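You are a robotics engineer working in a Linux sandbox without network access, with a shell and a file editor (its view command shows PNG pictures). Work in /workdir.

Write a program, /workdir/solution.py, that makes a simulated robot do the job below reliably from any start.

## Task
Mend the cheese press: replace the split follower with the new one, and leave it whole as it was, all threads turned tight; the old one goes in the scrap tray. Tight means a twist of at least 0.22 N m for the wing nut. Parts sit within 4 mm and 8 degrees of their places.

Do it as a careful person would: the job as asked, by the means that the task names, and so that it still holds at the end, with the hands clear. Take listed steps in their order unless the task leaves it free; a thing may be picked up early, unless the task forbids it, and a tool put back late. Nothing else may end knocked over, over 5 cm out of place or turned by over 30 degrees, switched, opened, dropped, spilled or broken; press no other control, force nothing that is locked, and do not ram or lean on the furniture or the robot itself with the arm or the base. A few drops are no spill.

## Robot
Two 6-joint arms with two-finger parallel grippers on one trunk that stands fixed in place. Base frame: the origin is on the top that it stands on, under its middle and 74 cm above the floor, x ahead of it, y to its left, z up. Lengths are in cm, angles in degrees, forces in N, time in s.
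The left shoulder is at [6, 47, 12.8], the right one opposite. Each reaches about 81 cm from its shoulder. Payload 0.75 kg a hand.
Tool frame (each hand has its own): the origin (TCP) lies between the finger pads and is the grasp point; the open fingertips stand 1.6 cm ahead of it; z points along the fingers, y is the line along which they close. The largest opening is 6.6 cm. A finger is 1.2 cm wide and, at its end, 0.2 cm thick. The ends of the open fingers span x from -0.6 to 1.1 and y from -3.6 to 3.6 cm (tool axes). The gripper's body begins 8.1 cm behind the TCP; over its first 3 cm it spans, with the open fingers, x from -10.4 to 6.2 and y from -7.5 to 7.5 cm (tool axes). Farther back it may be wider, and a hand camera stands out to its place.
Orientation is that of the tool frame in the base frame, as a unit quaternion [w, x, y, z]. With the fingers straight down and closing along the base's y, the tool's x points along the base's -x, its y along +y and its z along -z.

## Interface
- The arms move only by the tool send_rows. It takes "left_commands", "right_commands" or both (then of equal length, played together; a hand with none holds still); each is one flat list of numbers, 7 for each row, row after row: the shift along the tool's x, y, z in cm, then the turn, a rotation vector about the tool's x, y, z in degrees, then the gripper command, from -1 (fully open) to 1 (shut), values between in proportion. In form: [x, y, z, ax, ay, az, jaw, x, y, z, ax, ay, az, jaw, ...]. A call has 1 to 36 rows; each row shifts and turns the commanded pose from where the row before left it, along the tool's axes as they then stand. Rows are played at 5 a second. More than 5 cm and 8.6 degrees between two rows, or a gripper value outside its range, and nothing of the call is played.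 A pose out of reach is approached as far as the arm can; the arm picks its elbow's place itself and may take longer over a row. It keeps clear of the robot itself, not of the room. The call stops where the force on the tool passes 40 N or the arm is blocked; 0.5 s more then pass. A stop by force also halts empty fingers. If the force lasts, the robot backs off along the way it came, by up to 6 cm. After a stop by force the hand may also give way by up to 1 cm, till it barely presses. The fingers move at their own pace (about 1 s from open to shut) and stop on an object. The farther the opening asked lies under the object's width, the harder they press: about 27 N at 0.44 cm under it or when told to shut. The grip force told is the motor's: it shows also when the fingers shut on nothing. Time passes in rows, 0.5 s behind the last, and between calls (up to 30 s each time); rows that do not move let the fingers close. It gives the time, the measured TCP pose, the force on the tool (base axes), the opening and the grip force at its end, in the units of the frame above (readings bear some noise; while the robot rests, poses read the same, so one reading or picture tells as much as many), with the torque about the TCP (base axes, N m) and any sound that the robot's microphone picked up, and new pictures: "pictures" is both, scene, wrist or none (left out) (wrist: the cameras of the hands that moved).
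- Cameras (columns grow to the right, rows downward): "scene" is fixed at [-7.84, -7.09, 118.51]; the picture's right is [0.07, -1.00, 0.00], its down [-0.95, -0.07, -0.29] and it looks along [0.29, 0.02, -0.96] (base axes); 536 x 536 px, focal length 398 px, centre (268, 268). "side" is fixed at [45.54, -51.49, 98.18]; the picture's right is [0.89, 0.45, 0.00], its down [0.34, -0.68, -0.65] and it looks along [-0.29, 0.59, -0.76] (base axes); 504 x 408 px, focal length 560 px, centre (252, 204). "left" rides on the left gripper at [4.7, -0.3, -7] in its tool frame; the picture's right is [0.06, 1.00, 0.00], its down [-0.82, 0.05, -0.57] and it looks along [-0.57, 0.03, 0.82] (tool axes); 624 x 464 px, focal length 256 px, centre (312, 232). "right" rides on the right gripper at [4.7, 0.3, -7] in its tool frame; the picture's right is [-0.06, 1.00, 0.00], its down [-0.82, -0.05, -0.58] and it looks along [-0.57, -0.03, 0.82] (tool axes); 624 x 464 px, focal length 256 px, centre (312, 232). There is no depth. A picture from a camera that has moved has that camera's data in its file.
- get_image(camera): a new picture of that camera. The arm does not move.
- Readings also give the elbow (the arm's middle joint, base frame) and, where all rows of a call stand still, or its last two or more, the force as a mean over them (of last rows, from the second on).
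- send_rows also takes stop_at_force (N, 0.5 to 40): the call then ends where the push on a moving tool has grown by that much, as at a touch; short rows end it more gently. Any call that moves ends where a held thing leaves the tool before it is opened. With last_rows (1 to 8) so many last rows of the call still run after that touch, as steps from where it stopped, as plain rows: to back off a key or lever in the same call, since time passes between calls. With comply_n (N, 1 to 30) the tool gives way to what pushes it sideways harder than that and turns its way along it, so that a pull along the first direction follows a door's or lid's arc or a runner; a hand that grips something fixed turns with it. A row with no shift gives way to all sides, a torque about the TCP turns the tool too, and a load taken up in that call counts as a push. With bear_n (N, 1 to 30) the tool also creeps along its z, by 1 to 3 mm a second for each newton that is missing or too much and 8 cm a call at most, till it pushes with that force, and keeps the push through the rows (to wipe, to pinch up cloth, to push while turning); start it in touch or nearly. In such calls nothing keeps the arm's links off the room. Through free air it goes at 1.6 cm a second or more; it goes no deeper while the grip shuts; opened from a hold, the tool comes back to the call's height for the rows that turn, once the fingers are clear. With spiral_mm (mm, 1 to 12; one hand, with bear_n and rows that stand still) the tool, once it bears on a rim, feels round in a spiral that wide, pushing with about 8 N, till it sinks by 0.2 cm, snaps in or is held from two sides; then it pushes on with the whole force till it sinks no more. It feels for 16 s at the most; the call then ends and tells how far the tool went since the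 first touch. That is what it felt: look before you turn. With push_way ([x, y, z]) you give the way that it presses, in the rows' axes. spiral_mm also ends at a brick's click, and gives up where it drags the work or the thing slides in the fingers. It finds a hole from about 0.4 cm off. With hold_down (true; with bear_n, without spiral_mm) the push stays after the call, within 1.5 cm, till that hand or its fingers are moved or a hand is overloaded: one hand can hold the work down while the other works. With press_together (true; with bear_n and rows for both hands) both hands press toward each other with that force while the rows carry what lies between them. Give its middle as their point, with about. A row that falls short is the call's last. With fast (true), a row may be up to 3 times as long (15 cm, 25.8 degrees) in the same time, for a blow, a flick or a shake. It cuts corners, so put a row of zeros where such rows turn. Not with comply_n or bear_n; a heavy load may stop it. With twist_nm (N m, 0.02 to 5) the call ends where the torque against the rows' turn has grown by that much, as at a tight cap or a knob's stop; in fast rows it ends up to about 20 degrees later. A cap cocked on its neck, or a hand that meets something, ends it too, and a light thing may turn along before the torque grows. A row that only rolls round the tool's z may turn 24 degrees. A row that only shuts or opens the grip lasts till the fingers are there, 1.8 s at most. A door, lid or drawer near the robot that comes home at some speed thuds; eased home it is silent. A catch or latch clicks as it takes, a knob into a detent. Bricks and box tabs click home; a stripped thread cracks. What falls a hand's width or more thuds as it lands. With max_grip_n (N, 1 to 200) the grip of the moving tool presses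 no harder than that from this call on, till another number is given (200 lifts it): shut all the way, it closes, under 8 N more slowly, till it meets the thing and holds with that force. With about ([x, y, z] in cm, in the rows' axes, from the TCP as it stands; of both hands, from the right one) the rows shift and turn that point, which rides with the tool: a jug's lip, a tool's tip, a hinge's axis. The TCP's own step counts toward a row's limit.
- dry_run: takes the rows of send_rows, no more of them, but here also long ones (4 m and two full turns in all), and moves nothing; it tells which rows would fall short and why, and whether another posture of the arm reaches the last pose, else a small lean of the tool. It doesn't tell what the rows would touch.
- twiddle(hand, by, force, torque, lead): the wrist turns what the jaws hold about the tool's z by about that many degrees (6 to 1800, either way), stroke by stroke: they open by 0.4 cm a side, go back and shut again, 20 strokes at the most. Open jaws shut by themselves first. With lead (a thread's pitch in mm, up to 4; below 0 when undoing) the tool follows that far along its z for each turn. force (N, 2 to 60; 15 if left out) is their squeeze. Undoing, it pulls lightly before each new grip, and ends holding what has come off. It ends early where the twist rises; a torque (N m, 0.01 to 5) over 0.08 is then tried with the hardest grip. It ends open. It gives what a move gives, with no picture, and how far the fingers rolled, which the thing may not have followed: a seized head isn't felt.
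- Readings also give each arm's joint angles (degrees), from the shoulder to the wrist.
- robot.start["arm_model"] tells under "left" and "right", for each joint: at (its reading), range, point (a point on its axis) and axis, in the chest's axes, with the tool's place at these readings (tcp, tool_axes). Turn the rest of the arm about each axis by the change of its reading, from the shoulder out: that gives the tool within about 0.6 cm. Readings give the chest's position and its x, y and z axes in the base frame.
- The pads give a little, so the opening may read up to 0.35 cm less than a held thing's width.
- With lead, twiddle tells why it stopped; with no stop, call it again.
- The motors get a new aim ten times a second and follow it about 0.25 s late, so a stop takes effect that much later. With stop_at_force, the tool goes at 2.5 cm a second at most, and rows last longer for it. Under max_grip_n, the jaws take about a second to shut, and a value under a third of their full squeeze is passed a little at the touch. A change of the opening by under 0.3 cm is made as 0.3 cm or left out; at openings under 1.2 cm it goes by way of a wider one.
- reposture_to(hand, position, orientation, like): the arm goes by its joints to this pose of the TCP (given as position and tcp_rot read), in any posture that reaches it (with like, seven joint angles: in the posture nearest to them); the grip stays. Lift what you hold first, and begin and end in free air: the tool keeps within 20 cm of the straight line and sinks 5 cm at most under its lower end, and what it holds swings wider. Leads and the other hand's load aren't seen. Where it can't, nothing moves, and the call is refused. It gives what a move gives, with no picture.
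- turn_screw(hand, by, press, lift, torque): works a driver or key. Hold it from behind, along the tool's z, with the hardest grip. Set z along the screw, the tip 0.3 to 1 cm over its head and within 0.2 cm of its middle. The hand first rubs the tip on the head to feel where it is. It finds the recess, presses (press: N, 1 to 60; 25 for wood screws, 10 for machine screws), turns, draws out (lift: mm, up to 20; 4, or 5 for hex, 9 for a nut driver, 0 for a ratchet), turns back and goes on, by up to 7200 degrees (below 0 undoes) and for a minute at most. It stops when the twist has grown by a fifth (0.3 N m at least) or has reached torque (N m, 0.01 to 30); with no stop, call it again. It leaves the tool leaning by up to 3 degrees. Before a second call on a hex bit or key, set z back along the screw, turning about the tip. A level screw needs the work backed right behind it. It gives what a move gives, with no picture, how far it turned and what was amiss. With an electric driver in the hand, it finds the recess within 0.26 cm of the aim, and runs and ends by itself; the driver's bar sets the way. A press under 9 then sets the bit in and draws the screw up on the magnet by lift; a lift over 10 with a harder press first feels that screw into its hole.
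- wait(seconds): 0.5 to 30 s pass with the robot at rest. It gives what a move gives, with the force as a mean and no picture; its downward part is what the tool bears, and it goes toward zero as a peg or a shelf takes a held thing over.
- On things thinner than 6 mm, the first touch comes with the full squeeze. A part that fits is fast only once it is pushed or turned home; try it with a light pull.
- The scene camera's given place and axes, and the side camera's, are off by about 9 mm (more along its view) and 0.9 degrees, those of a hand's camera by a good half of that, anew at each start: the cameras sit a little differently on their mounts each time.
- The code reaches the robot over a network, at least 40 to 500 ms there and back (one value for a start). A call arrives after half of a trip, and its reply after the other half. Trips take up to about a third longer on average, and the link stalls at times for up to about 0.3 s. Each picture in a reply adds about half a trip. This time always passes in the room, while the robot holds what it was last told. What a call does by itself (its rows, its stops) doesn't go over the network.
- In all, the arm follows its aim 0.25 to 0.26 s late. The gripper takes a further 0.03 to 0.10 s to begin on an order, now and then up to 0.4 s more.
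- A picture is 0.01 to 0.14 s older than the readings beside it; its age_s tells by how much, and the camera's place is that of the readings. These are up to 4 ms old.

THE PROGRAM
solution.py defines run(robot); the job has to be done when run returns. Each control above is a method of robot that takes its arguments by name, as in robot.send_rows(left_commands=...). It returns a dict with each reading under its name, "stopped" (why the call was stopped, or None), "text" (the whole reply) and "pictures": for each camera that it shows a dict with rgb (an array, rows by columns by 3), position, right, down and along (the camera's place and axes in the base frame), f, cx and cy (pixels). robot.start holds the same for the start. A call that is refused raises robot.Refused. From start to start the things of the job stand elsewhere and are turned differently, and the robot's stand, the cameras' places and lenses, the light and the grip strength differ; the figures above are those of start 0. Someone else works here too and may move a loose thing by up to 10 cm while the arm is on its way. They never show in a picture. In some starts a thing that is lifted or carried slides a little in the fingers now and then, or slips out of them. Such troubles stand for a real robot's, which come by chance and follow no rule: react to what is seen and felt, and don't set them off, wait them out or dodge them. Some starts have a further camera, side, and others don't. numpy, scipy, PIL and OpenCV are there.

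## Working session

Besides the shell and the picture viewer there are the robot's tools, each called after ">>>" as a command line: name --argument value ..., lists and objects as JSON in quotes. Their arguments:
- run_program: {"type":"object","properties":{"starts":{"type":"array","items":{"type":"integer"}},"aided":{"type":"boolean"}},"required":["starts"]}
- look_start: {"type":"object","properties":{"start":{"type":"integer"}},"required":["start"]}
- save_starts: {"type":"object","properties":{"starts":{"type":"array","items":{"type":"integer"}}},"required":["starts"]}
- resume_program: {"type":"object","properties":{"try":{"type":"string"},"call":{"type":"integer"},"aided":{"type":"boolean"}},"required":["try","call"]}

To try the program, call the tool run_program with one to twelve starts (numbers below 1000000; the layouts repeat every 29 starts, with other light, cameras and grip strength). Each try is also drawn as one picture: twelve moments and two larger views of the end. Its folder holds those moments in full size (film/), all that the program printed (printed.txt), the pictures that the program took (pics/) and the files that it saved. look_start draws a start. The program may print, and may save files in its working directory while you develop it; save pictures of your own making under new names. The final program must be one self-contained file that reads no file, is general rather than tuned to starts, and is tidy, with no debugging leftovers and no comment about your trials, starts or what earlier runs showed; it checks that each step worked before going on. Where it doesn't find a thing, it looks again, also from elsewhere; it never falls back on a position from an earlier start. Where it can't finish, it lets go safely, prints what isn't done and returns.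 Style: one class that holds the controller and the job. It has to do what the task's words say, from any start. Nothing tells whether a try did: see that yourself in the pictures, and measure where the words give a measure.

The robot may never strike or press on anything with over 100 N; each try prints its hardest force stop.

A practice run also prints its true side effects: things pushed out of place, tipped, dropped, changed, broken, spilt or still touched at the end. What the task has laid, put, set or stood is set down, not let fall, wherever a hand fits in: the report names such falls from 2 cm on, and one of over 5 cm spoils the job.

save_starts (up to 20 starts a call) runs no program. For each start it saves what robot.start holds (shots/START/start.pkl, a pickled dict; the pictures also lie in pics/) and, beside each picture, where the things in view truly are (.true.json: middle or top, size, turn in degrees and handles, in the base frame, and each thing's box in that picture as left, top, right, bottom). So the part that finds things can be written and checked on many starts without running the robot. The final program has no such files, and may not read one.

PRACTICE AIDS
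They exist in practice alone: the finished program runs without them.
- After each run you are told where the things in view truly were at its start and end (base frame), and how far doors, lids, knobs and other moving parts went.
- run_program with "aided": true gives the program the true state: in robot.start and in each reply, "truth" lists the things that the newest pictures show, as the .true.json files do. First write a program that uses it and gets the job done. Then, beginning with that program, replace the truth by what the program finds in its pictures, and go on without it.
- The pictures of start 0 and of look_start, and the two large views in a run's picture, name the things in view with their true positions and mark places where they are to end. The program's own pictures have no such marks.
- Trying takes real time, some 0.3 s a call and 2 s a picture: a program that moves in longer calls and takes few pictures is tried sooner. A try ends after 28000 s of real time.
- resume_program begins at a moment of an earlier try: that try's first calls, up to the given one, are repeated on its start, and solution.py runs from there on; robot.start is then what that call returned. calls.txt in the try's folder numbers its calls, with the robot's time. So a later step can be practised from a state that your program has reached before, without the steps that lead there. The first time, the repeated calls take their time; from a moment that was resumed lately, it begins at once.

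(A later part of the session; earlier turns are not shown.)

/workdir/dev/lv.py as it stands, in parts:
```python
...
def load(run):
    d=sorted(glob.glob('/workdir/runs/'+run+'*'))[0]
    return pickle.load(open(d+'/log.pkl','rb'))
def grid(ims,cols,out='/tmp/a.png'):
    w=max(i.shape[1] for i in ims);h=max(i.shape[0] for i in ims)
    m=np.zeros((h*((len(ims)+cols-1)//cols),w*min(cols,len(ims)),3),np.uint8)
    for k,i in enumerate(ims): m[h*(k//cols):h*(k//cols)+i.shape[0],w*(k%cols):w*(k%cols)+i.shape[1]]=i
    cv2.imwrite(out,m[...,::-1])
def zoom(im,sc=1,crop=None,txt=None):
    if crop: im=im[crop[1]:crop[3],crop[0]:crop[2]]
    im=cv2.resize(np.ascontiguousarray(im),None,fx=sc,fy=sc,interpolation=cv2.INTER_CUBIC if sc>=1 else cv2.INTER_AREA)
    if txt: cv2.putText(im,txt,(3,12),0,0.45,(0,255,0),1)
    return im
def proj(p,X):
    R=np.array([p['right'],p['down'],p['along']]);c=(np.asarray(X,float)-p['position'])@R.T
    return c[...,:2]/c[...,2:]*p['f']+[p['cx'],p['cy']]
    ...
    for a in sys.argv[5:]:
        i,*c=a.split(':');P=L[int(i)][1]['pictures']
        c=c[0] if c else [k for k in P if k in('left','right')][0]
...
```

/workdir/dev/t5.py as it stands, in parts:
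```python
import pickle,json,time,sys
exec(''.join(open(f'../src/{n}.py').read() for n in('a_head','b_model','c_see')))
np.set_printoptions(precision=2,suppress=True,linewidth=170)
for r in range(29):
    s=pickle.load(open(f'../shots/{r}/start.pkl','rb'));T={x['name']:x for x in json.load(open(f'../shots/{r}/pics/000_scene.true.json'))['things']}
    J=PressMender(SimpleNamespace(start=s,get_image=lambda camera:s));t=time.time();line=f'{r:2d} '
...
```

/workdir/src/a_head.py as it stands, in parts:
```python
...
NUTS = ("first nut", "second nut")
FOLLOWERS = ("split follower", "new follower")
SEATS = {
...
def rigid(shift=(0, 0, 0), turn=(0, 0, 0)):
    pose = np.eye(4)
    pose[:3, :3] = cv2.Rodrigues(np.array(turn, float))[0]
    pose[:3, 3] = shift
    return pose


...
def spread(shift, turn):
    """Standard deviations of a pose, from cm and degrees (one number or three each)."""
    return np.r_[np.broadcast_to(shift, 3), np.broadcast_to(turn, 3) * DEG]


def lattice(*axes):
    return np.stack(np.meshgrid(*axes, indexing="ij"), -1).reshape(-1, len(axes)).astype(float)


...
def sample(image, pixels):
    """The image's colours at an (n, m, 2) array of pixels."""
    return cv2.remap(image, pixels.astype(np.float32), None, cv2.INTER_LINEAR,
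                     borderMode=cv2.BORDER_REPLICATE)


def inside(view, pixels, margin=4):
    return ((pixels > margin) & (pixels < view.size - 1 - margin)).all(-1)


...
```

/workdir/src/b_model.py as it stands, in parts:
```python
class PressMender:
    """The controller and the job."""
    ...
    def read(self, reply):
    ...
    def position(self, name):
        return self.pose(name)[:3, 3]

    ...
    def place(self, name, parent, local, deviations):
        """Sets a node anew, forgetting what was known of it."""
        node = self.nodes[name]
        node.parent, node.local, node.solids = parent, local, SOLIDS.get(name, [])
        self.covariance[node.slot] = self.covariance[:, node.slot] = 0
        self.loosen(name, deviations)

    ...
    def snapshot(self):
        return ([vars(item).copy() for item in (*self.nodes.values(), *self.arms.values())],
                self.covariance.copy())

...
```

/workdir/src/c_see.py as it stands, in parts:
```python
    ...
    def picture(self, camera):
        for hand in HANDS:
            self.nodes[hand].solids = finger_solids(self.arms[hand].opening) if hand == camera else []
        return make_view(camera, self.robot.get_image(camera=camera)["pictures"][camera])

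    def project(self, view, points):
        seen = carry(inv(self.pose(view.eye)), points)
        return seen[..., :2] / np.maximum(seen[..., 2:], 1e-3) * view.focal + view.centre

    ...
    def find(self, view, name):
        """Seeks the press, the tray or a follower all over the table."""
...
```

View /tmp/a.png

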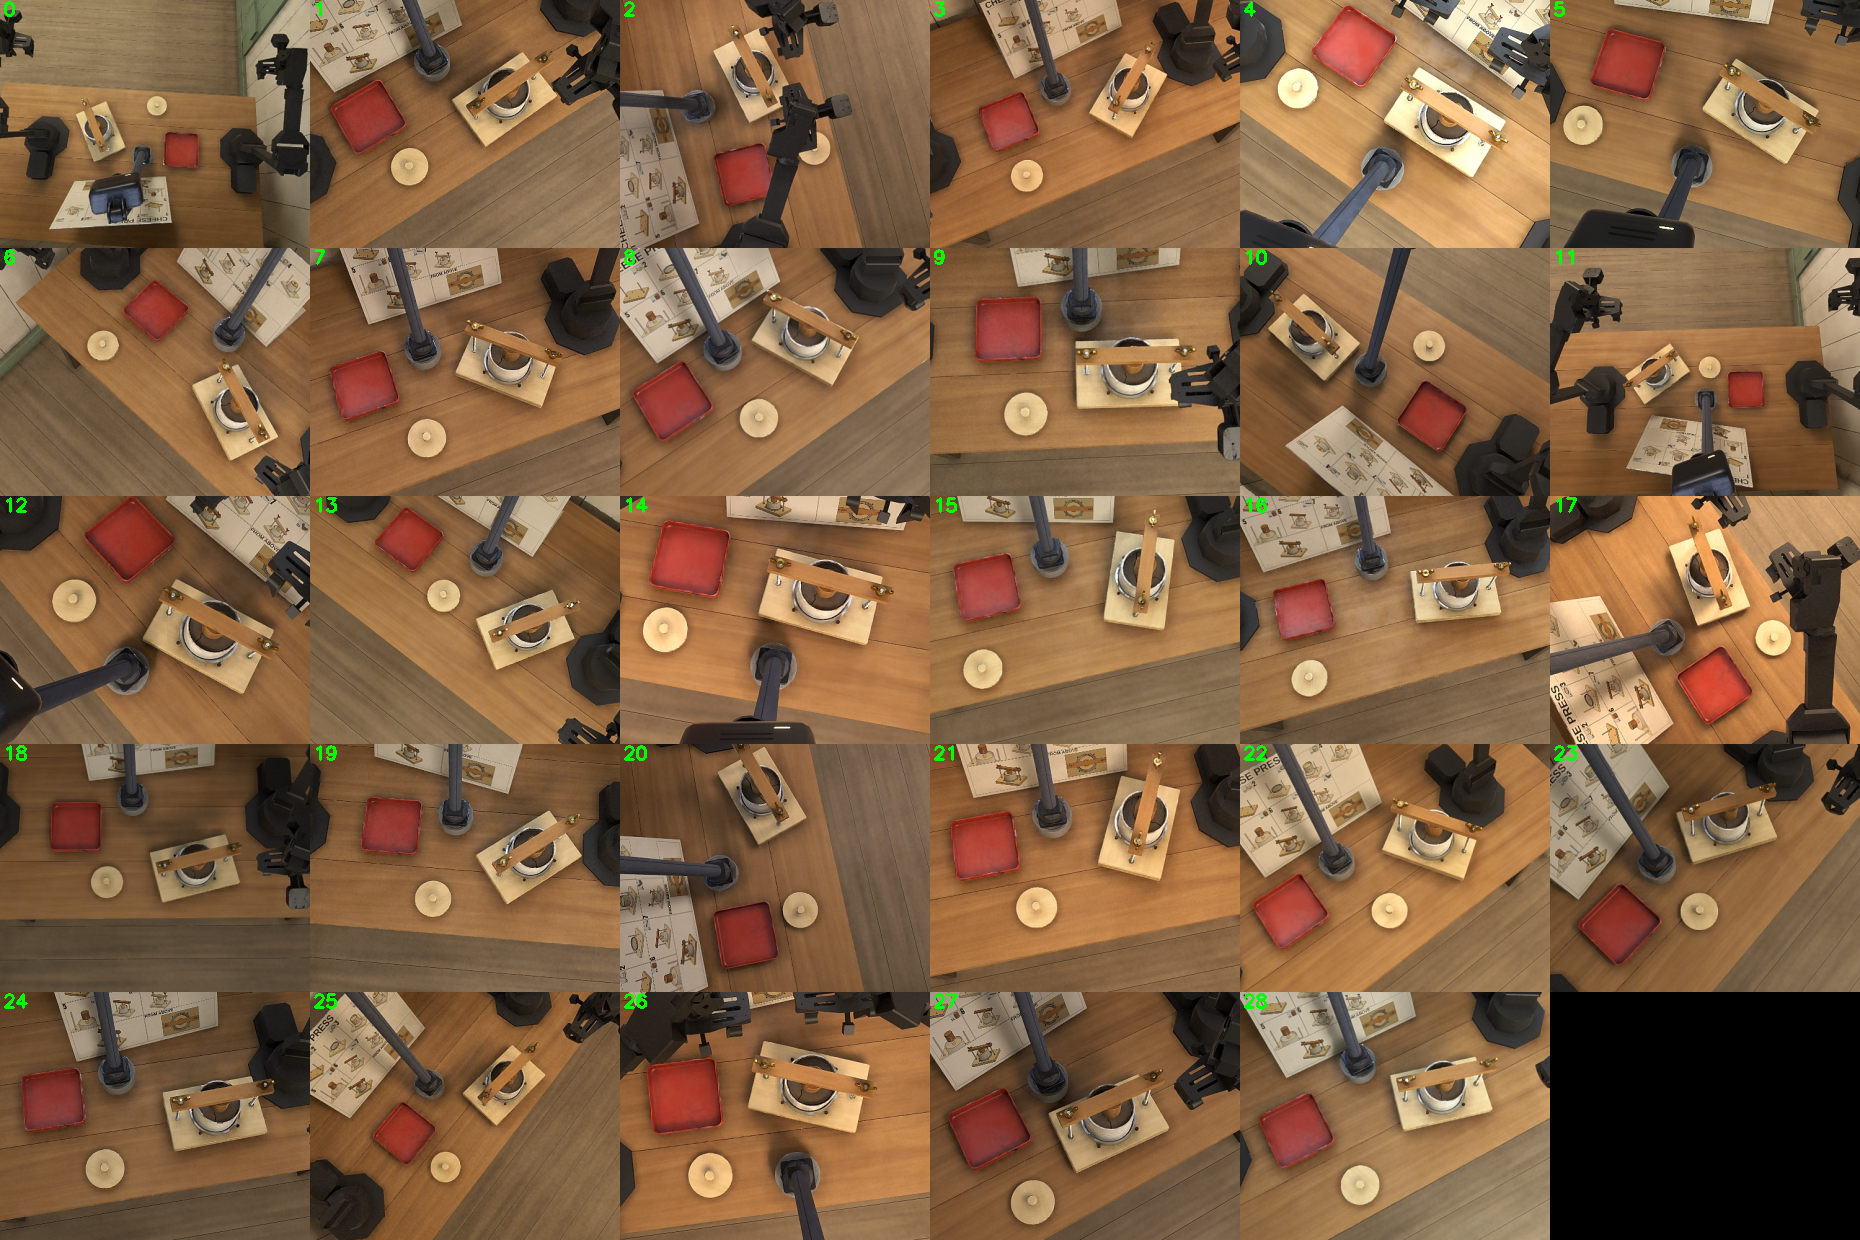

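```bash
cd /workdir/dev && cat > t6.py <<'EOF'
import pickle,json,time,sys
from lv import grid,zoom
exec(''.join(open(f'../src/{n}.py').read() for n in('a_head','b_model','c_see')))
np.set_printoptions(precision=2,suppress=True,linewidth=170)
S={};ims=[];im2=[]
for r in range(29):
    s=pickle.load(open(f'../shots/{r}/start.pkl','rb'))
    J=PressMender(SimpleNamespace(start=s,get_image=lambda camera:s))
    v=J.picture('scene')
    for n in SEATS:
        if n!='new follower': J.place(n,'base',rigid(SEATS[n]),spread(.05,.2))
    for n in('base','tray','new follower'): J.find(v,n)
    S[r]=J.snapshot()
    X=np.arange(55,-36,-1.);Y=np.arange(70,-71,-1.)
    P=lattice(X,Y,[0]);px=J.project(v,P).reshape(len(X),len(Y),2)
    im=(sample(v.image,px)-15).clip(0,255).astype(np.uint8)*inside(v,px)[...,None]
    ims.append(zoom(im,2.2,None,str(r)))
    t=sample(v.tones,px);c=t[...,:2]-t[...,1:]
    near=(norm(P[:,:2]-(J.position('new follower')[:2]),axis=1)<9)&(norm(P[:,:2]-(J.position('new follower')[:2]),axis=1)>6)
    c0=np.median(c.reshape(-1,2)[near],0);d=c-c0
    print(r,c0,s['pictures']['scene']['position'],'side' in s['pictures'])
    im2.append(zoom((np.dstack([128+d[...,0]*600,128+d[...,1]*600,128+0*d[...,0]]).clip(0,255)*inside(v,px)[...,None]).astype(np.uint8),2.2,None,str(r)))
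pickle.dump(S,open('/tmp/snaps.pkl','wb'))
grid(ims,6);grid(im2,6,'/tmp/b.png')
EOF
python3 t6.py
```

```text
0 [0.26 0.41] [ -7.84  -7.09 118.51] True
1 [0.33 0.42] [ 36.4  -12.49 103.59] True
2 [0.22 0.26] [ 18.33 -21.42 140.06] True
3 [0.38 0.47] [ 54.72 -11.62 142.51] True
4 [0.26 0.43] [-0.75 -2.39 99.67] True
5 [0.29 0.43] [ -3.8   -2.85 103.6 ] True
6 [0.31 0.43] [ 54.87  17.9  138.94] True
7 [0.33 0.41] [ 48.3   -4.96 109.12] True
8 [0.3  0.36] [ 36.08  -9.48 108.95] True
9 [0.29 0.41] [ 43.59  -0.18 106.74] True
10 [0.29 0.36] [ 15.6   18.22 116.83] True
11 [0.33 0.41] [  1.     0.07 110.8 ] True
12 [0.33 0.44] [ -2.39 -11.14  99.92] True
13 [0.3  0.42] [ 37.11  16.48 110.96] True
14 [0.36 0.45] [ -7.28   0.24 101.48] True
15 [0.3  0.43] [ 40.78   0.05 114.36] True
16 [0.28 0.41] [ 52.18  -6.92 107.94] True
17 [0.36 0.49] [  5.41 -12.87 104.36] True
18 [0.29 0.39] [ 50.71   6.   142.48] True
19 [0.3  0.39] [ 36.58   5.53 113.16] True
20 [0.32 0.35] [ 13.07 -12.55 110.23] True
21 [0.36 0.48] [ 44.71   0.8  108.82] True
22 [0.32 0.47] [ 46.08 -15.19 111.87] True
23 [0.31 0.42] [ 35.91 -20.46 109.3 ] True
24 [0.3  0.38] [ 43.55   2.8  109.35] True
25 [0.37 0.5 ] [ 28.27 -12.79 108.56] True
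26 [0.37 0.47] [  7.29   4.38 101.73] True
27 [0.32 0.41] [ 47.26 -15.88 103.16] True
28 [0.24 0.37] [ 43.67 -11.06 105.98] True
```

View /tmp/a.png

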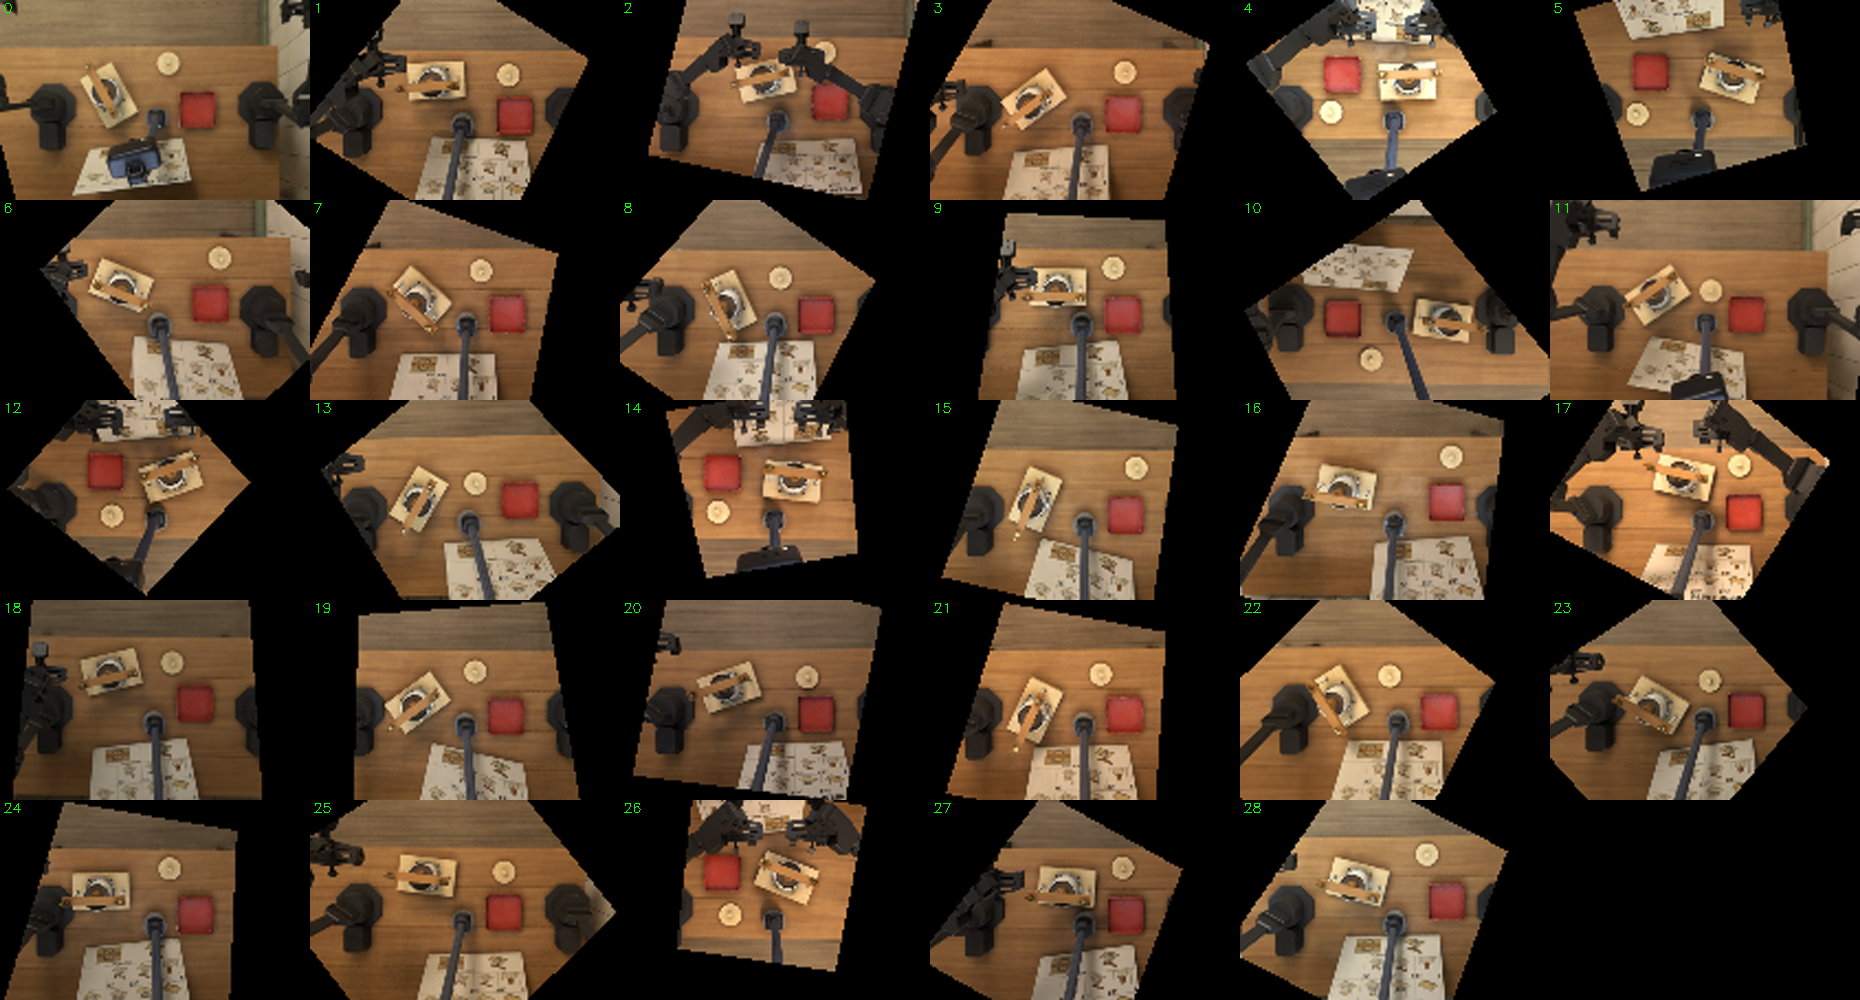

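View /tmp/b.png

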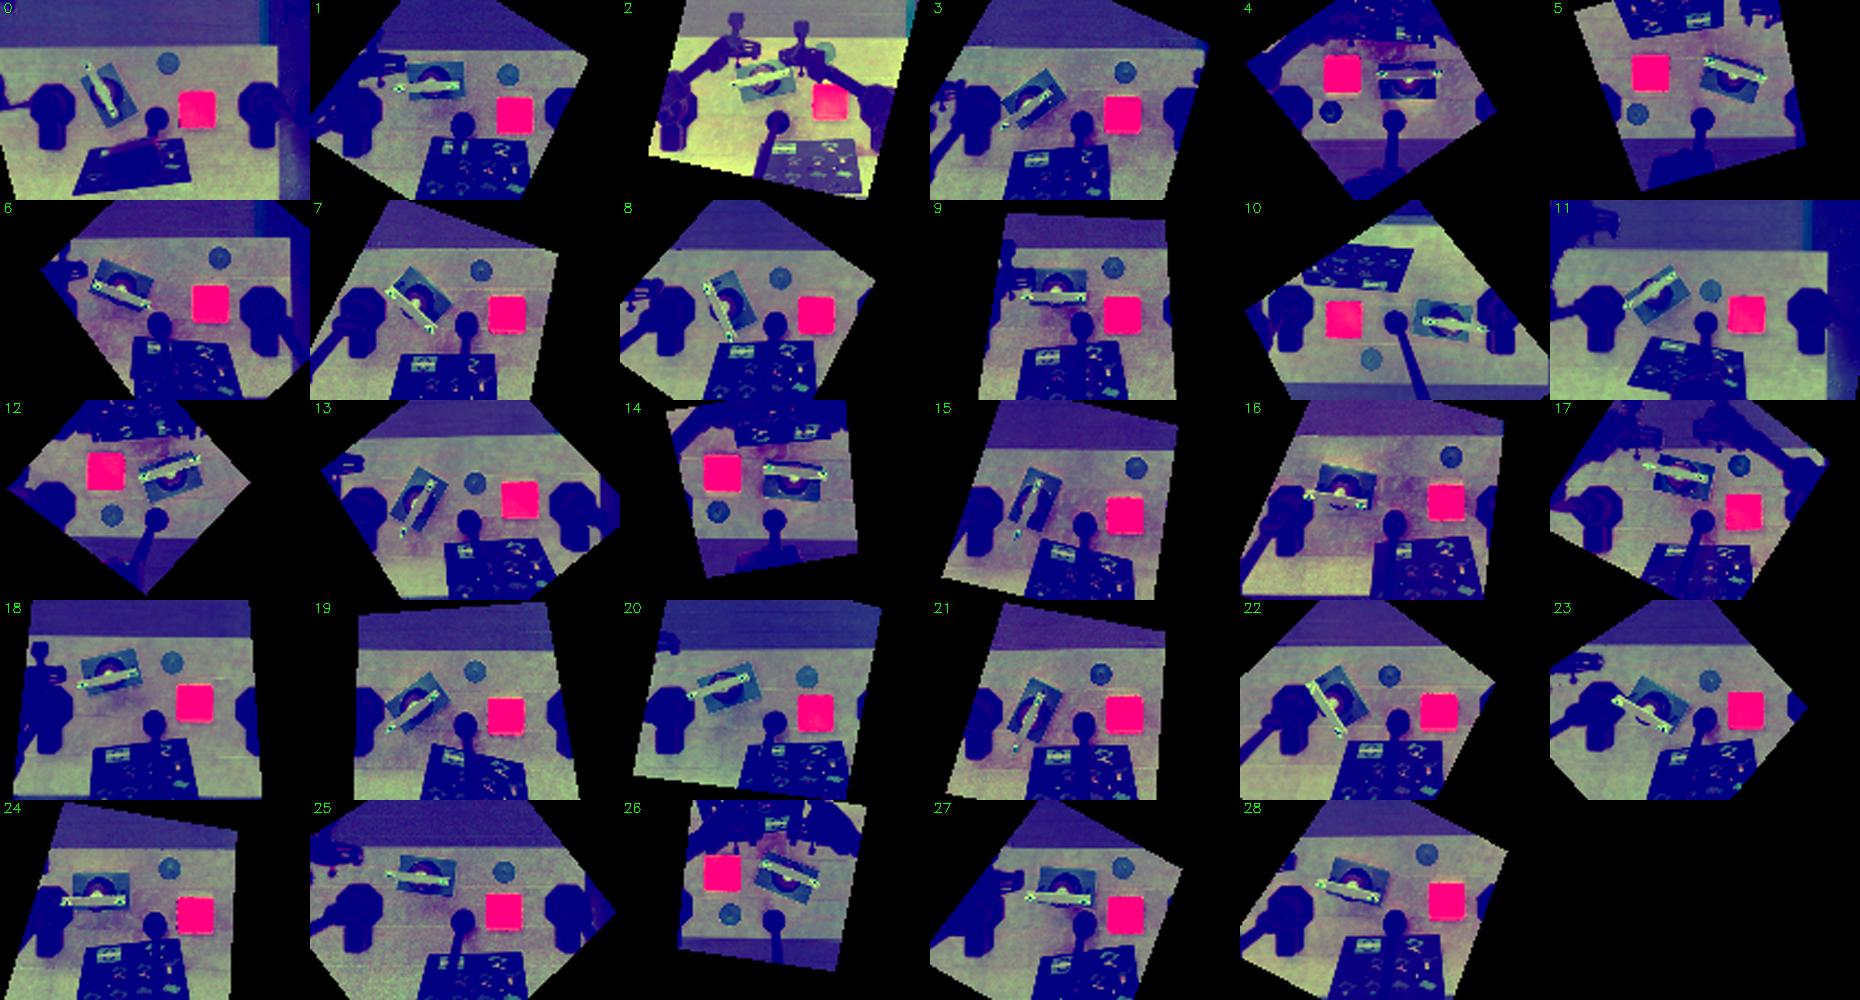

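```bash
cd /workdir && df -h . /tmp | cat; ls runs/006_start0 runs/006_start0/pics | head -50; head -20 runs/006_start0/calls.txt | cut -c1-200; cd dev; python3 -c "
from lv import *
L=load('006_start0')
import glob
fs=sorted(glob.glob('../runs/006_start0/pics/*.png'))
for i,(t,o,c) in enumerate(L):
    for k,p in (o.get('pictures') or {}).items():
        for f in fs:
            im=cv2.imread(f)[...,::-1]
            if im.shape==p['rgb'].shape and abs(im.astype(int)-p['rgb']).mean()<1: print(i,k,f,abs(im.astype(int)-p['rgb']).max(),[x for x in p if x!='rgb'])
print(L[3][1]['text'])
"; grep -h travel ../runs/006_start10/printed.txt | cut -c1-170
```

```text
Filesystem      Size  Used Avail Use% Mounted on
/dev/vda        252G  1.8G   80G   3% /
/dev/vda        252G  1.8G   80G   3% /
runs/006_start0:
calls.txt
film
film.png
log.pkl
pics
printed.txt
solution.py

runs/006_start0/pics:
000_left.json
000_left.png
000_right.json
000_right.png
000_scene.json
000_scene.png
000_side.json
000_side.png
001_scene.json
001_scene.png
002_left.json
002_left.png
003_left.json
003_left.png
005_left.json
005_left.png
006_left.json
006_left.png
008_left.json
008_left.png
009_left.json
009_left.png
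011_left.json
011_left.png
012_left.json
012_left.png
014_left.json
014_left.png
018_right.json
018_right.png
020_right.json
020_right.png
022_right.json
022_right.png
023_right.json
023_right.png
1 0.1 s get_image
2 3.1 s send_rows
3 5.7 s send_rows
4 8.7 s send_rows
5 14.3 s send_rows
6 17.4 s send_rows
7 20.4 s send_rows
8 22.8 s send_rows
9 25.8 s send_rows
10 28.9 s send_rows
11 30.1 s send_rows
12 32.2 s send_rows
13 35.8 s send_rows
14 36.6 s send_rows
15 37.8 s send_rows
16 39.2 s send_rows
17 40.2 s send_rows
18 42.1 s send_rows
0 scene ../runs/006_start0/pics/001_scene.png 0 ['position', 'right', 'down', 'along', 'f', 'cx', 'cy', 'age_s']
1 left ../runs/006_start0/pics/002_left.png 0 ['position', 'right', 'down', 'along', 'f', 'cx', 'cy', 'age_s']
2 left ../runs/006_start0/pics/003_left.png 0 ['position', 'right', 'down', 'along', 'f', 'cx', 'cy', 'age_s']
3 left ../runs/006_start0/pics/005_left.png 0 ['position', 'right', 'down', 'along', 'f', 'cx', 'cy', 'age_s']
4 left ../runs/006_start0/pics/006_left.png 0 ['position', 'right', 'down', 'along', 'f', 'cx', 'cy', 'age_s']
5 left ../runs/006_start0/pics/008_left.png 0 ['position', 'right', 'down', 'along', 'f', 'cx', 'cy', 'age_s']
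6 left ../runs/006_start0/pics/009_left.png 0 ['position', 'right', 'down', 'along', 'f', 'cx', 'cy', 'age_s']
7 left ../runs/006_start0/pics/011_left.png 0 ['position', 'right', 'down', 'along', 'f', 'cx', 'cy', 'age_s']
8 left ../runs/006_start0/pics/012_left.png 0 ['position', 'right', 'down', 'along', 'f', 'cx', 'cy', 'age_s']
9 left ../runs/006_start0/pics/014_left.png 0 ['position', 'right', 'down', 'along', 'f', 'cx', 'cy', 'age_s']
12 right ../runs/006_start0/pics/018_right.png 0 ['position', 'right', 'down', 'along', 'f', 'cx', 'cy', 'age_s']
14 right ../runs/006_start0/pics/020_right.png 0 ['position', 'right', 'down', 'along', 'f', 'cx', 'cy', 'age_s']
15 right ../runs/006_start0/pics/022_right.png 0 ['position', 'right', 'down', 'along', 'f', 'cx', 'cy', 'age_s']
16 right ../runs/006_start0/pics/023_right.png 0 ['position', 'right', 'down', 'along', 'f', 'cx', 'cy', 'age_s']
clock: 8.7
left_position: [10.48, 21.3, 24.66]
left_tcp_rot: [0.001, 0.521, 0.854, 0.001]
left_wrist_force: [-0.5, 7.0, -6.9]
left_ft_torque: [-0.36, -0.1, -0.01]
left_gripper_width: 6.59
left_finger_force: 0.1
left_joint angles: [80.2, -18.5, 0.0, 105.6, -0.2, 93.0, 17.3]
left_elbow: [5.3, 50.81, 43.09]
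right_position: [30.05, -47.0, 32.51]
right_tcp_rot: [-0.006, 0.002, 1.0, 0.0]
right_wrist_force: [-1.0, 0.7, -0.6]
right_ft_torque: [-0.08, -0.12, -0.02]
right_gripper_width: 6.59
right_finger_force: 0.1
right_joint angles: [0.0, -19.1, 0.0, 90.9, 0.0, 109.0, 0.1]
right_elbow: [1.81, -47.01, 43.1]
left joints allow a turn about the tool's z of: [190.0, -150.0]
chest position: [-0.01, -0.01, 12.81]
chest axes: [[1.0, 0.0, 0.0], [0.0, 1.0, 0.0], [0.0, 0.0, 1.0]]
0 travel t 1.4 p [ 30.22 -46.94  30.85] p-cmd [ 0.22  0.06 -0.15] rot [ 0.2  0.6 -0. ] F [7.7, 1.0, 6.8] T [-0.07, 0.34, -0.07] w 6.61 0.1 
2 travel t 5.7 p [  1.13 -21.1   28.72] p-cmd [-0.17 -0.3  -0.28] rot [-0.3 -1.4 -0. ] F [0.1, 0.9, 4.3] T [-0.34, -0.17, 0.02] w 6.61 0.0 
3 travel t 7.4 p [  1.17 -20.66  21.32] p-cmd [-0.13  0.14 -0.18] rot [-0.6 -0.2  0.3] F [-1.1, 7.2, 4.9] T [-0.28, -0.19, 0.01] w 6.61 0.1 
4 travel t 10.9 p [  1.35 -20.84  24.46] p-cmd [ 0.05 -0.04 -0.54] rot [-0.7  0.2 -0.4] F [-1.3, 2.3, -3.6] T [0.2, -0.12, -0.03] w 6.61 0.1 
5 travel t 18.0 p [  2.54 -11.02  24.74] p-cmd [-0.06 -0.12  0.74] rot [0.8 0.2 0.8] F [1.4, -8.6, -4.7] T [-0.03, 0.07, 0.01] w 6.61 0.2 
6 travel t 21.5 p [  2.59 -10.73  24.24] p-cmd [-0.01  0.17  0.24] rot [ 0.5 -0.  -0.3] F [-0.4, 2.5, 5.4] T [-0.38, 0.04, -0.03] w 6.61 0.1 
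7 travel t 25.2 p [  2.64 -10.81  24.02] p-cmd [0.04 0.09 0.02] rot [-0.1 -0.1 -0.2] F [0.8, -1.6, 0.6] T [0.15, -0.07, -0.02] w 6.61 0.0 
8 travel t 28.7 p [  0.16 -30.37  24.09] p-cmd [0.16 0.33 0.09] rot [0.1 0.  0.4] F [-1.8, 7.0, 3.7] T [0.37, 0.0, 0.0] w 6.61 0.1 
9 travel t 32.2 p [-1.000e-02 -3.091e+01  2.380e+01] p-cmd [-0.01 -0.21 -0.2 ] rot [-0.4  0.  -0.7] F [-0.6, 3.8, 2.9] T [0.13, -0.01, 0.0] w 6.61 0.1 
10 travel t 35.7 p [  0.06 -31.01  23.87] p-cmd [ 0.06 -0.31 -0.13] rot [-0.2 -0.2  0.5] F [0.0, -1.0, -1.9] T [-0.11, -0.14, -0.01] w 6.61 0.1 
12 travel t 43.3 p [ 29.85 -46.6   30.9 ] p-cmd [-0.15  0.4  -0.1 ] rot [0.3 0.8 0.7] F [-5.2, 0.2, -8.2] T [0.09, -0.39, 0.03] w 6.61 0.0 
13 travel t 47.2 p [16.89 10.12 28.66] p-cmd [-0.11  0.12 -0.34] rot [ 1.1 -0.2  0. ] F [-2.2, 11.5, -8.4] T [-0.34, 0.01, -0.05] w 6.61 0.1 
15 travel t 51.0 p [-3.34  6.84 27.87] p-cmd [13.46 -3.76  1.87] rot [-0.4 -0.5 18.8] F [0.0, -1.5, 4.3] T [0.3, -0.05, 0.02] w 6.61 0.1 
16 travel t 52.3 p [-3.34  6.84 27.84] p-cmd [13.46 -3.76 13.84] rot [-0.4 -0.5 18.8] F [0.9, 0.6, 4.4] T [0.3, -0.06, 0.02] w 6.61 0.0 
17 travel t 53.6 p [-3.36  6.75 27.69] p-cmd [13.44 -3.85 20.69] rot [-0.4 -0.5 18.8] F [-0.5, -1.9, 6.8] T [0.35, -0.08, -0.04] w 6.61 0.1 
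18 travel t 54.9 p [-3.37  6.75 27.65] p-cmd [13.43 -3.85 -0.35] rot [-0.4 -0.5 18.8] F [-0.5, -1.7, 5.3] T [0.19, -0.09, -0.03] w 6.61 0.1 
```

```bash
cd /workdir && cat dev/e3.py; cut -c1-230 runs/005_start9/printed.txt | tail -60
```

```text
def run(robot):
    e=Ex(robot);h='left'
    try:
        N=np.array([16.72,20.5,19.3]);P=N-[-0.31,-0.36,0.42]
        C=Rot.from_rotvec([1.05-.3,0.1+.2,-0.84],degrees=True).as_matrix()
        e.go(h,P,C@down(-100));e.go(h,R=C@down(0),rstep=20);e.go(h,R=C@down(93),rstep=20,pictures='wrist')
        def rows(l,**kw): return e.rec('rows',robot.send_rows(left_commands=[float(x) for a,j in l for x in [0,0,0,0,0,a,j]],**kw),h)
        for k in range(10):
            o=rows([(0,1)]+[(22.5,1)]*8+[(0,1),(0,-1)]+[(-22.5,-1)]*8+[(0,-1)]);x=e.near('wing nut',N)
        for k in range(4):
            rows([(0,1)],pictures='wrist')
            for i in range(18):
                o=rows([(10,1)]);x=e.near('wing nut',N)
                if 'sound' in o['text']: e.extra(o)
            rows([(0,-1)]+[(-22.5,-1)]*8)
        e.rel(h,[0,0,5],jaw=-1)
        for dz in (-0.004,-0.014,-0.03):
            e.rec('tiny',robot.send_rows(left_commands=[0,0,dz,0,0,0,-1]*36),h)
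            e.rec('tiny',robot.send_rows(left_commands=[0,0,dz,0,0,0,-1]*36),h)
        for dz in (-0.004,-0.014,-0.03):
            e.rec('tinyroll',robot.send_rows(left_commands=[0,0,dz,0,0,3,-1]*36),h)
            e.rec('tinyroll',robot.send_rows(left_commands=[0,0,dz,0,0,-3,-1]*36),h)
    finally: e.save(); print(' '*3000)
      wing nut [17.1, 20.6, 18.2] yaw -112.0 tilt 0 [17.0, 19.4] | base [15.2, 10.8, 9.3] 79.0
69 rows t 452.3 p [17.49 20.93 18.74] p-cmd [ 0.46  0.07 -0.14] rot [ -2.8   2.5 -64.2] F [-2.1, 0.9, 0.9] T [-0.49, -0.28, 0.68] w 1.9 26.0 stopped in row 1 (left hand): the arm was blocked; the commanded pose is now the measured
      wing nut [17.1, 20.6, 18.2] yaw -112.0 tilt 0 [17.0, 19.4] | base [15.2, 10.8, 9.3] 79.0
70 rows t 453.1 p [17.49 20.94 18.74] p-cmd [ 0.46  0.08 -0.14] rot [ -3.    2.6 -64.7] F [-2.7, -5.0, 4.9] T [0.69, -0.5, 2.14] w 1.9 26.2 
      wing nut [17.2, 20.6, 18.2] yaw -112.0 tilt 0 [17.0, 19.4] | base [15.2, 10.8, 9.3] 79.0
71 rows t 453.8 p [17.51 20.95 18.74] p-cmd [ 0.48  0.09 -0.14] rot [ -3.    2.7 -62.4] F [-0.6, 0.9, -0.3] T [-0.37, -0.04, 0.47] w 1.79 25.5 stopped in row 1 (left hand): the arm was blocked; the commanded pose is now the measur
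      wing nut [17.2, 20.6, 18.2] yaw -112.0 tilt 0 [17.0, 19.4] | base [15.2, 10.8, 9.3] 79.0
72 rows t 456.0 p [17.52 20.96 18.74] p-cmd [ 0.49  0.1  -0.14] rot [-0.6  2.7 19.4] F [-0.8, -0.1, -1.1] T [-0.08, -0.15, -0.03] w 6.57 0.1 
73 rows t 457.4 p [17.41 21.04 18.71] p-cmd [ 0.38  0.18 -0.17] rot [-0.3  2.7 18.5] F [-2.7, 2.1, -0.5] T [0.12, -0.37, -0.18] w 1.68 26.1 
74 rows t 458.3 p [17.45 20.97 18.73] p-cmd [ 0.42  0.11 -0.15] rot [-0.7  2.8 10.4] F [-0.7, -2.1, 2.8] T [0.44, -0.13, 0.09] w 1.6 26.5 
      wing nut [17.2, 20.6, 18.2] yaw -100.0 tilt 0 [17.0, 19.4] | base [15.2, 10.8, 9.3] 79.0
75 rows t 459.1 p [17.48 20.92 18.73] p-cmd [ 0.45  0.06 -0.15] rot [-1.2  2.8  1.8] F [-1.5, -2.7, 0.0] T [0.41, -0.16, 0.28] w 1.62 26.2 
      wing nut [17.2, 20.6, 18.2] yaw -102.0 tilt 0 [17.0, 19.4] | base [15.2, 10.8, 9.3] 79.0
76 rows t 459.9 p [17.47 20.81 18.72] p-cmd [ 0.44 -0.05 -0.16] rot [-1.7  2.9 -8.2] F [-2.4, -1.2, 0.5] T [0.32, -0.21, 0.24] w 1.68 26.1 
      wing nut [17.2, 20.6, 18.2] yaw -103.0 tilt 0 [17.0, 19.4] | base [15.2, 10.8, 9.3] 79.0
77 rows t 460.8 p [17.37 20.66 18.72] p-cmd [ 0.34 -0.2  -0.16] rot [ -2.5   3.1 -19.6] F [-0.4, -4.4, 0.6] T [0.2, -0.13, 0.07] w 1.62 25.4 
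      wing nut [17.2, 20.6, 18.2] yaw -103.0 tilt 0 [17.0, 19.4] | base [15.2, 10.8, 9.3] 79.0
78 rows t 461.6 p [17.24 20.55 18.75] p-cmd [ 0.21 -0.31 -0.13] rot [ -3.    3.  -29.5] F [-3.7, -1.8, 0.5] T [-0.28, -0.41, 0.15] w 1.55 25.9 
      wing nut [17.2, 20.6, 18.2] yaw -103.0 tilt 0 [17.0, 19.4] | base [15.2, 10.8, 9.3] 79.0
79 rows t 462.5 p [17.12 20.49 18.74] p-cmd [ 0.09 -0.37 -0.14] rot [ -3.4   2.9 -38.7] F [-3.5, -4.1, -0.8] T [-0.25, -0.38, 0.33] w 1.54 26.1 
      wing nut [17.2, 20.6, 18.2] yaw -105.0 tilt 0 [17.0, 19.4] | base [15.2, 10.8, 9.3] 79.0
80 rows t 463.3 p [17.07 20.53 18.77] p-cmd [ 0.04 -0.33 -0.11] rot [ -3.5   2.9 -46.9] F [-1.7, -8.0, 0.5] T [0.22, -0.08, 0.58] w 1.55 25.8 
      wing nut [17.2, 20.6, 18.2] yaw -112.0 tilt 0 [17.0, 19.4] | base [15.2, 10.8, 9.3] 79.0
81 rows t 464.1 p [17.21 20.58 18.75] p-cmd [ 0.18 -0.28 -0.13] rot [ -3.8   2.9 -56.2] F [-2.6, -3.5, -0.3] T [0.19, 0.24, 0.62] w 1.78 26.0 
      wing nut [17.1, 20.6, 18.2] yaw -112.0 tilt 0 [17.0, 19.4] | base [15.2, 10.8, 9.3] 79.0
82 rows t 465.0 p [17.35 20.69 18.76] p-cmd [ 0.32 -0.17 -0.12] rot [ -4.    2.7 -65.3] F [-2.1, -4.3, 0.8] T [0.37, 0.36, 0.8] w 2.04 26.3 
      wing nut [17.1, 20.6, 18.2] yaw -112.0 tilt 0 [17.0, 19.4] | base [15.2, 10.8, 9.3] 79.0
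83 rows t 466.3 p [17.39 20.74 18.74] p-cmd [ 0.36 -0.12 -0.14] rot [ -4.1   3.  -64.6] F [-1.7, 1.8, 0.9] T [-0.18, 0.08, 0.48] w 1.97 26.2 stopped in row 1 (left hand): the arm was blocked; the commanded pose is now the measured
      wing nut [17.2, 20.6, 18.2] yaw -112.0 tilt 0 [17.0, 19.4] | base [15.2, 10.8, 9.3] 79.0
84 rows t 467.1 p [17.39 20.72 18.75] p-cmd [ 0.36 -0.14 -0.13] rot [ -4.7   3.2 -66.3] F [-4.1, -0.7, 0.9] T [0.3, 0.06, 1.74] w 2.03 26.3 
      wing nut [17.2, 20.6, 18.2] yaw -112.0 tilt 0 [17.0, 19.4] | base [15.2, 10.8, 9.3] 79.0
85 rows t 468.2 p [17.06 20.33 18.8 ] p-cmd [ 0.03 -0.53 -0.08] rot [ -5.5   3.  -69.8] F [-2.2, -4.4, -0.2] T [0.45, 0.03, 0.29] w 2.3 25.6 stopped in row 1 (left hand): the arm was blocked; the commanded pose is now the measured
      wing nut [17.2, 20.6, 18.2] yaw -112.0 tilt 0 [17.0, 19.4] | base [15.2, 10.8, 9.3] 79.0
86 rows t 469.0 p [16.89 20.27 18.83] p-cmd [-0.14 -0.59 -0.05] rot [ -6.2   3.  -76.8] F [-5.1, -3.4, 0.0] T [0.0, -0.26, 0.62] w 2.41 26.2 
      wing nut [17.2, 20.6, 18.2] yaw -112.0 tilt 0 [17.0, 19.4] | base [15.2, 10.8, 9.3] 79.0
87 rows t 469.9 p [16.61 20.25 18.83] p-cmd [-0.42 -0.61 -0.05] rot [ -6.5   3.  -88.2] F [-5.0, -3.7, -0.3] T [-0.01, -0.26, 0.49] w 2.56 26.1 
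      wing nut [17.2, 20.6, 18.2] yaw -112.0 tilt 0 [17.0, 19.4] | base [15.2, 10.8, 9.3] 79.0
88 rows t 470.7 p [15.88 19.91 18.84] p-cmd [-1.15 -0.95 -0.04] rot [  -8.1    2.7 -101.7] F [-6.9, -9.8, -0.9] T [0.37, 0.02, -0.18] w 1.29 5.2 
      wing nut [17.2, 20.6, 18.2] yaw -112.0 tilt 0 [17.0, 19.4] | base [15.2, 10.8, 9.3] 79.0
89 rows t 472.1 p [15.77 19.79 18.96] p-cmd [-1.26 -1.07  0.08] rot [  -8.5    1.9 -112.4] F [1.0, -3.6, 3.7] T [0.25, 0.02, -0.06] w 0.0 17.9 stopped in row 1 (left hand): the held thing left the tool; the commanded pose is now t
      wing nut [17.2, 20.6, 18.2] yaw -110.0 tilt 0 [17.0, 19.4] | base [15.2, 10.8, 9.3] 79.0
90 rows t 473.0 p [15.74 19.84 18.96] p-cmd [-1.29 -1.02  0.08] rot [  -8.8    1.6 -121.7] F [-0.5, 2.2, 2.0] T [-0.37, -0.08, 0.15] w 0.0 18.3 
      wing nut [17.2, 20.6, 18.2] yaw -110.0 tilt 0 [17.0, 19.4] | base [15.2, 10.8, 9.3] 79.0
91 rows t 473.9 p [15.72 19.94 18.95] p-cmd [-1.31 -0.92  0.07] rot [  -9.1    1.4 -131.5] F [0.9, 1.4, 5.7] T [-0.3, -0.03, 0.16] w 0.0 17.9 
      wing nut [17.2, 20.6, 18.2] yaw -110.0 tilt 0 [17.0, 19.4] | base [15.2, 10.8, 9.3] 79.0
92 rows t 477.5 p [15.77 19.63 19.14] p-cmd [-1.26 -1.23  0.26] rot [-2.8  6.1 18.4] F [-0.9, 1.1, 0.1] T [-0.22, -0.09, 0.02] w 6.59 0.1 
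93 go t 478.5 p [16.21 20.01 23.36] p-cmd [-0.82 -0.85 -0.52] rot [-1.6  6.3 18.6] F [0.4, -2.3, -5.5] T [-0.29, -0.07, 0.0] w 6.59 0.1 
94 tiny t 486.4 p [16.23 19.98 23.57] p-cmd [-0.8  -0.88 -0.31] rot [-1.7  6.3 18.6] F [0.7, -1.5, -3.7] T [-0.23, -0.05, 0.03] w 6.59 0.0 
95 tiny t 494.2 p [16.27 19.99 23.69] p-cmd [-0.76 -0.87 -0.19] rot [-1.9  6.3 18.7] F [0.9, -1.9, -1.8] T [-0.18, -0.01, 0.0] w 6.59 0.0 
96 tiny t 502.1 p [16.29 20.03 23.95] p-cmd [-0.74 -0.83  0.07] rot [-1.9  6.3 18.7] F [-0.8, 0.1, -3.3] T [-0.25, -0.11, 0.01] w 6.59 0.0 
97 tiny t 509.9 p [16.33 20.08 24.35] p-cmd [-0.7  -0.78  0.47] rot [-1.9  6.3 18.7] F [-1.0, -1.4, -4.5] T [-0.31, -0.13, 0.07] w 6.59 0.1 
98 tiny t 517.7 p [16.43 20.2  25.41] p-cmd [-0.6  -0.66  1.53] rot [-2.   6.2 18.8] F [-2.7, 3.2, -5.7] T [-0.32, -0.14, 0.05] w 6.59 0.1 
99 tiny t 525.5 p [16.53 20.24 26.68] p-cmd [-0.5  -0.62  2.8 ] rot [-2.2  6.2 18.7] F [-3.4, 4.5, -5.5] T [-0.29, -0.2, 0.04] w 6.59 0.0 
100 tinyroll t 533.3 p [16.62 20.19 26.76] p-cmd [-0.41 -0.67  2.88] rot [ -7.7   3.1 -88.8] F [-2.6, 3.5, -2.4] T [-0.16, -0.11, 0.03] w 6.59 0.1 
101 tinyroll t 541.2 p [16.66 20.23 26.73] p-cmd [-0.37 -0.63  2.85] rot [-2.4  6.2 18.8] F [2.9, -4.2, 4.3] T [0.27, 0.23, -0.05] w 6.59 0.1 
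102 tinyroll t 549.0 p [16.65 20.28 27.04] p-cmd [-0.38 -0.58  3.16] rot [ -7.7   3.3 -88.8] F [-2.1, 3.4, -4.8] T [-0.29, -0.12, 0.07] w 6.59 0.0 
103 tinyroll t 556.8 p [16.71 20.3  27.4 ] p-cmd [-0.32 -0.56  3.52] rot [-2.4  6.3 18.5] F [-3.1, 4.8, -7.1] T [-0.25, -0.24, 0.02] w 6.59 0.1 
104 tinyroll t 564.6 p [16.75 20.38 28.54] p-cmd [-0.28 -0.48  4.66] rot [ -7.7   3.1 -88.9] F [-3.7, 6.5, -5.8] T [-0.25, -0.13, 0.01] w 6.59 0.0 
105 tinyroll t 572.4 p [16.89 20.39 29.42] p-cmd [-0.14 -0.47  5.54] rot [-2.4  6.2 18.9] F [-2.2, 5.2, -7.1] T [-0.27, -0.06, 0.02] w 6.59 0.1 
                                                                                                                                                                                                                                      
```

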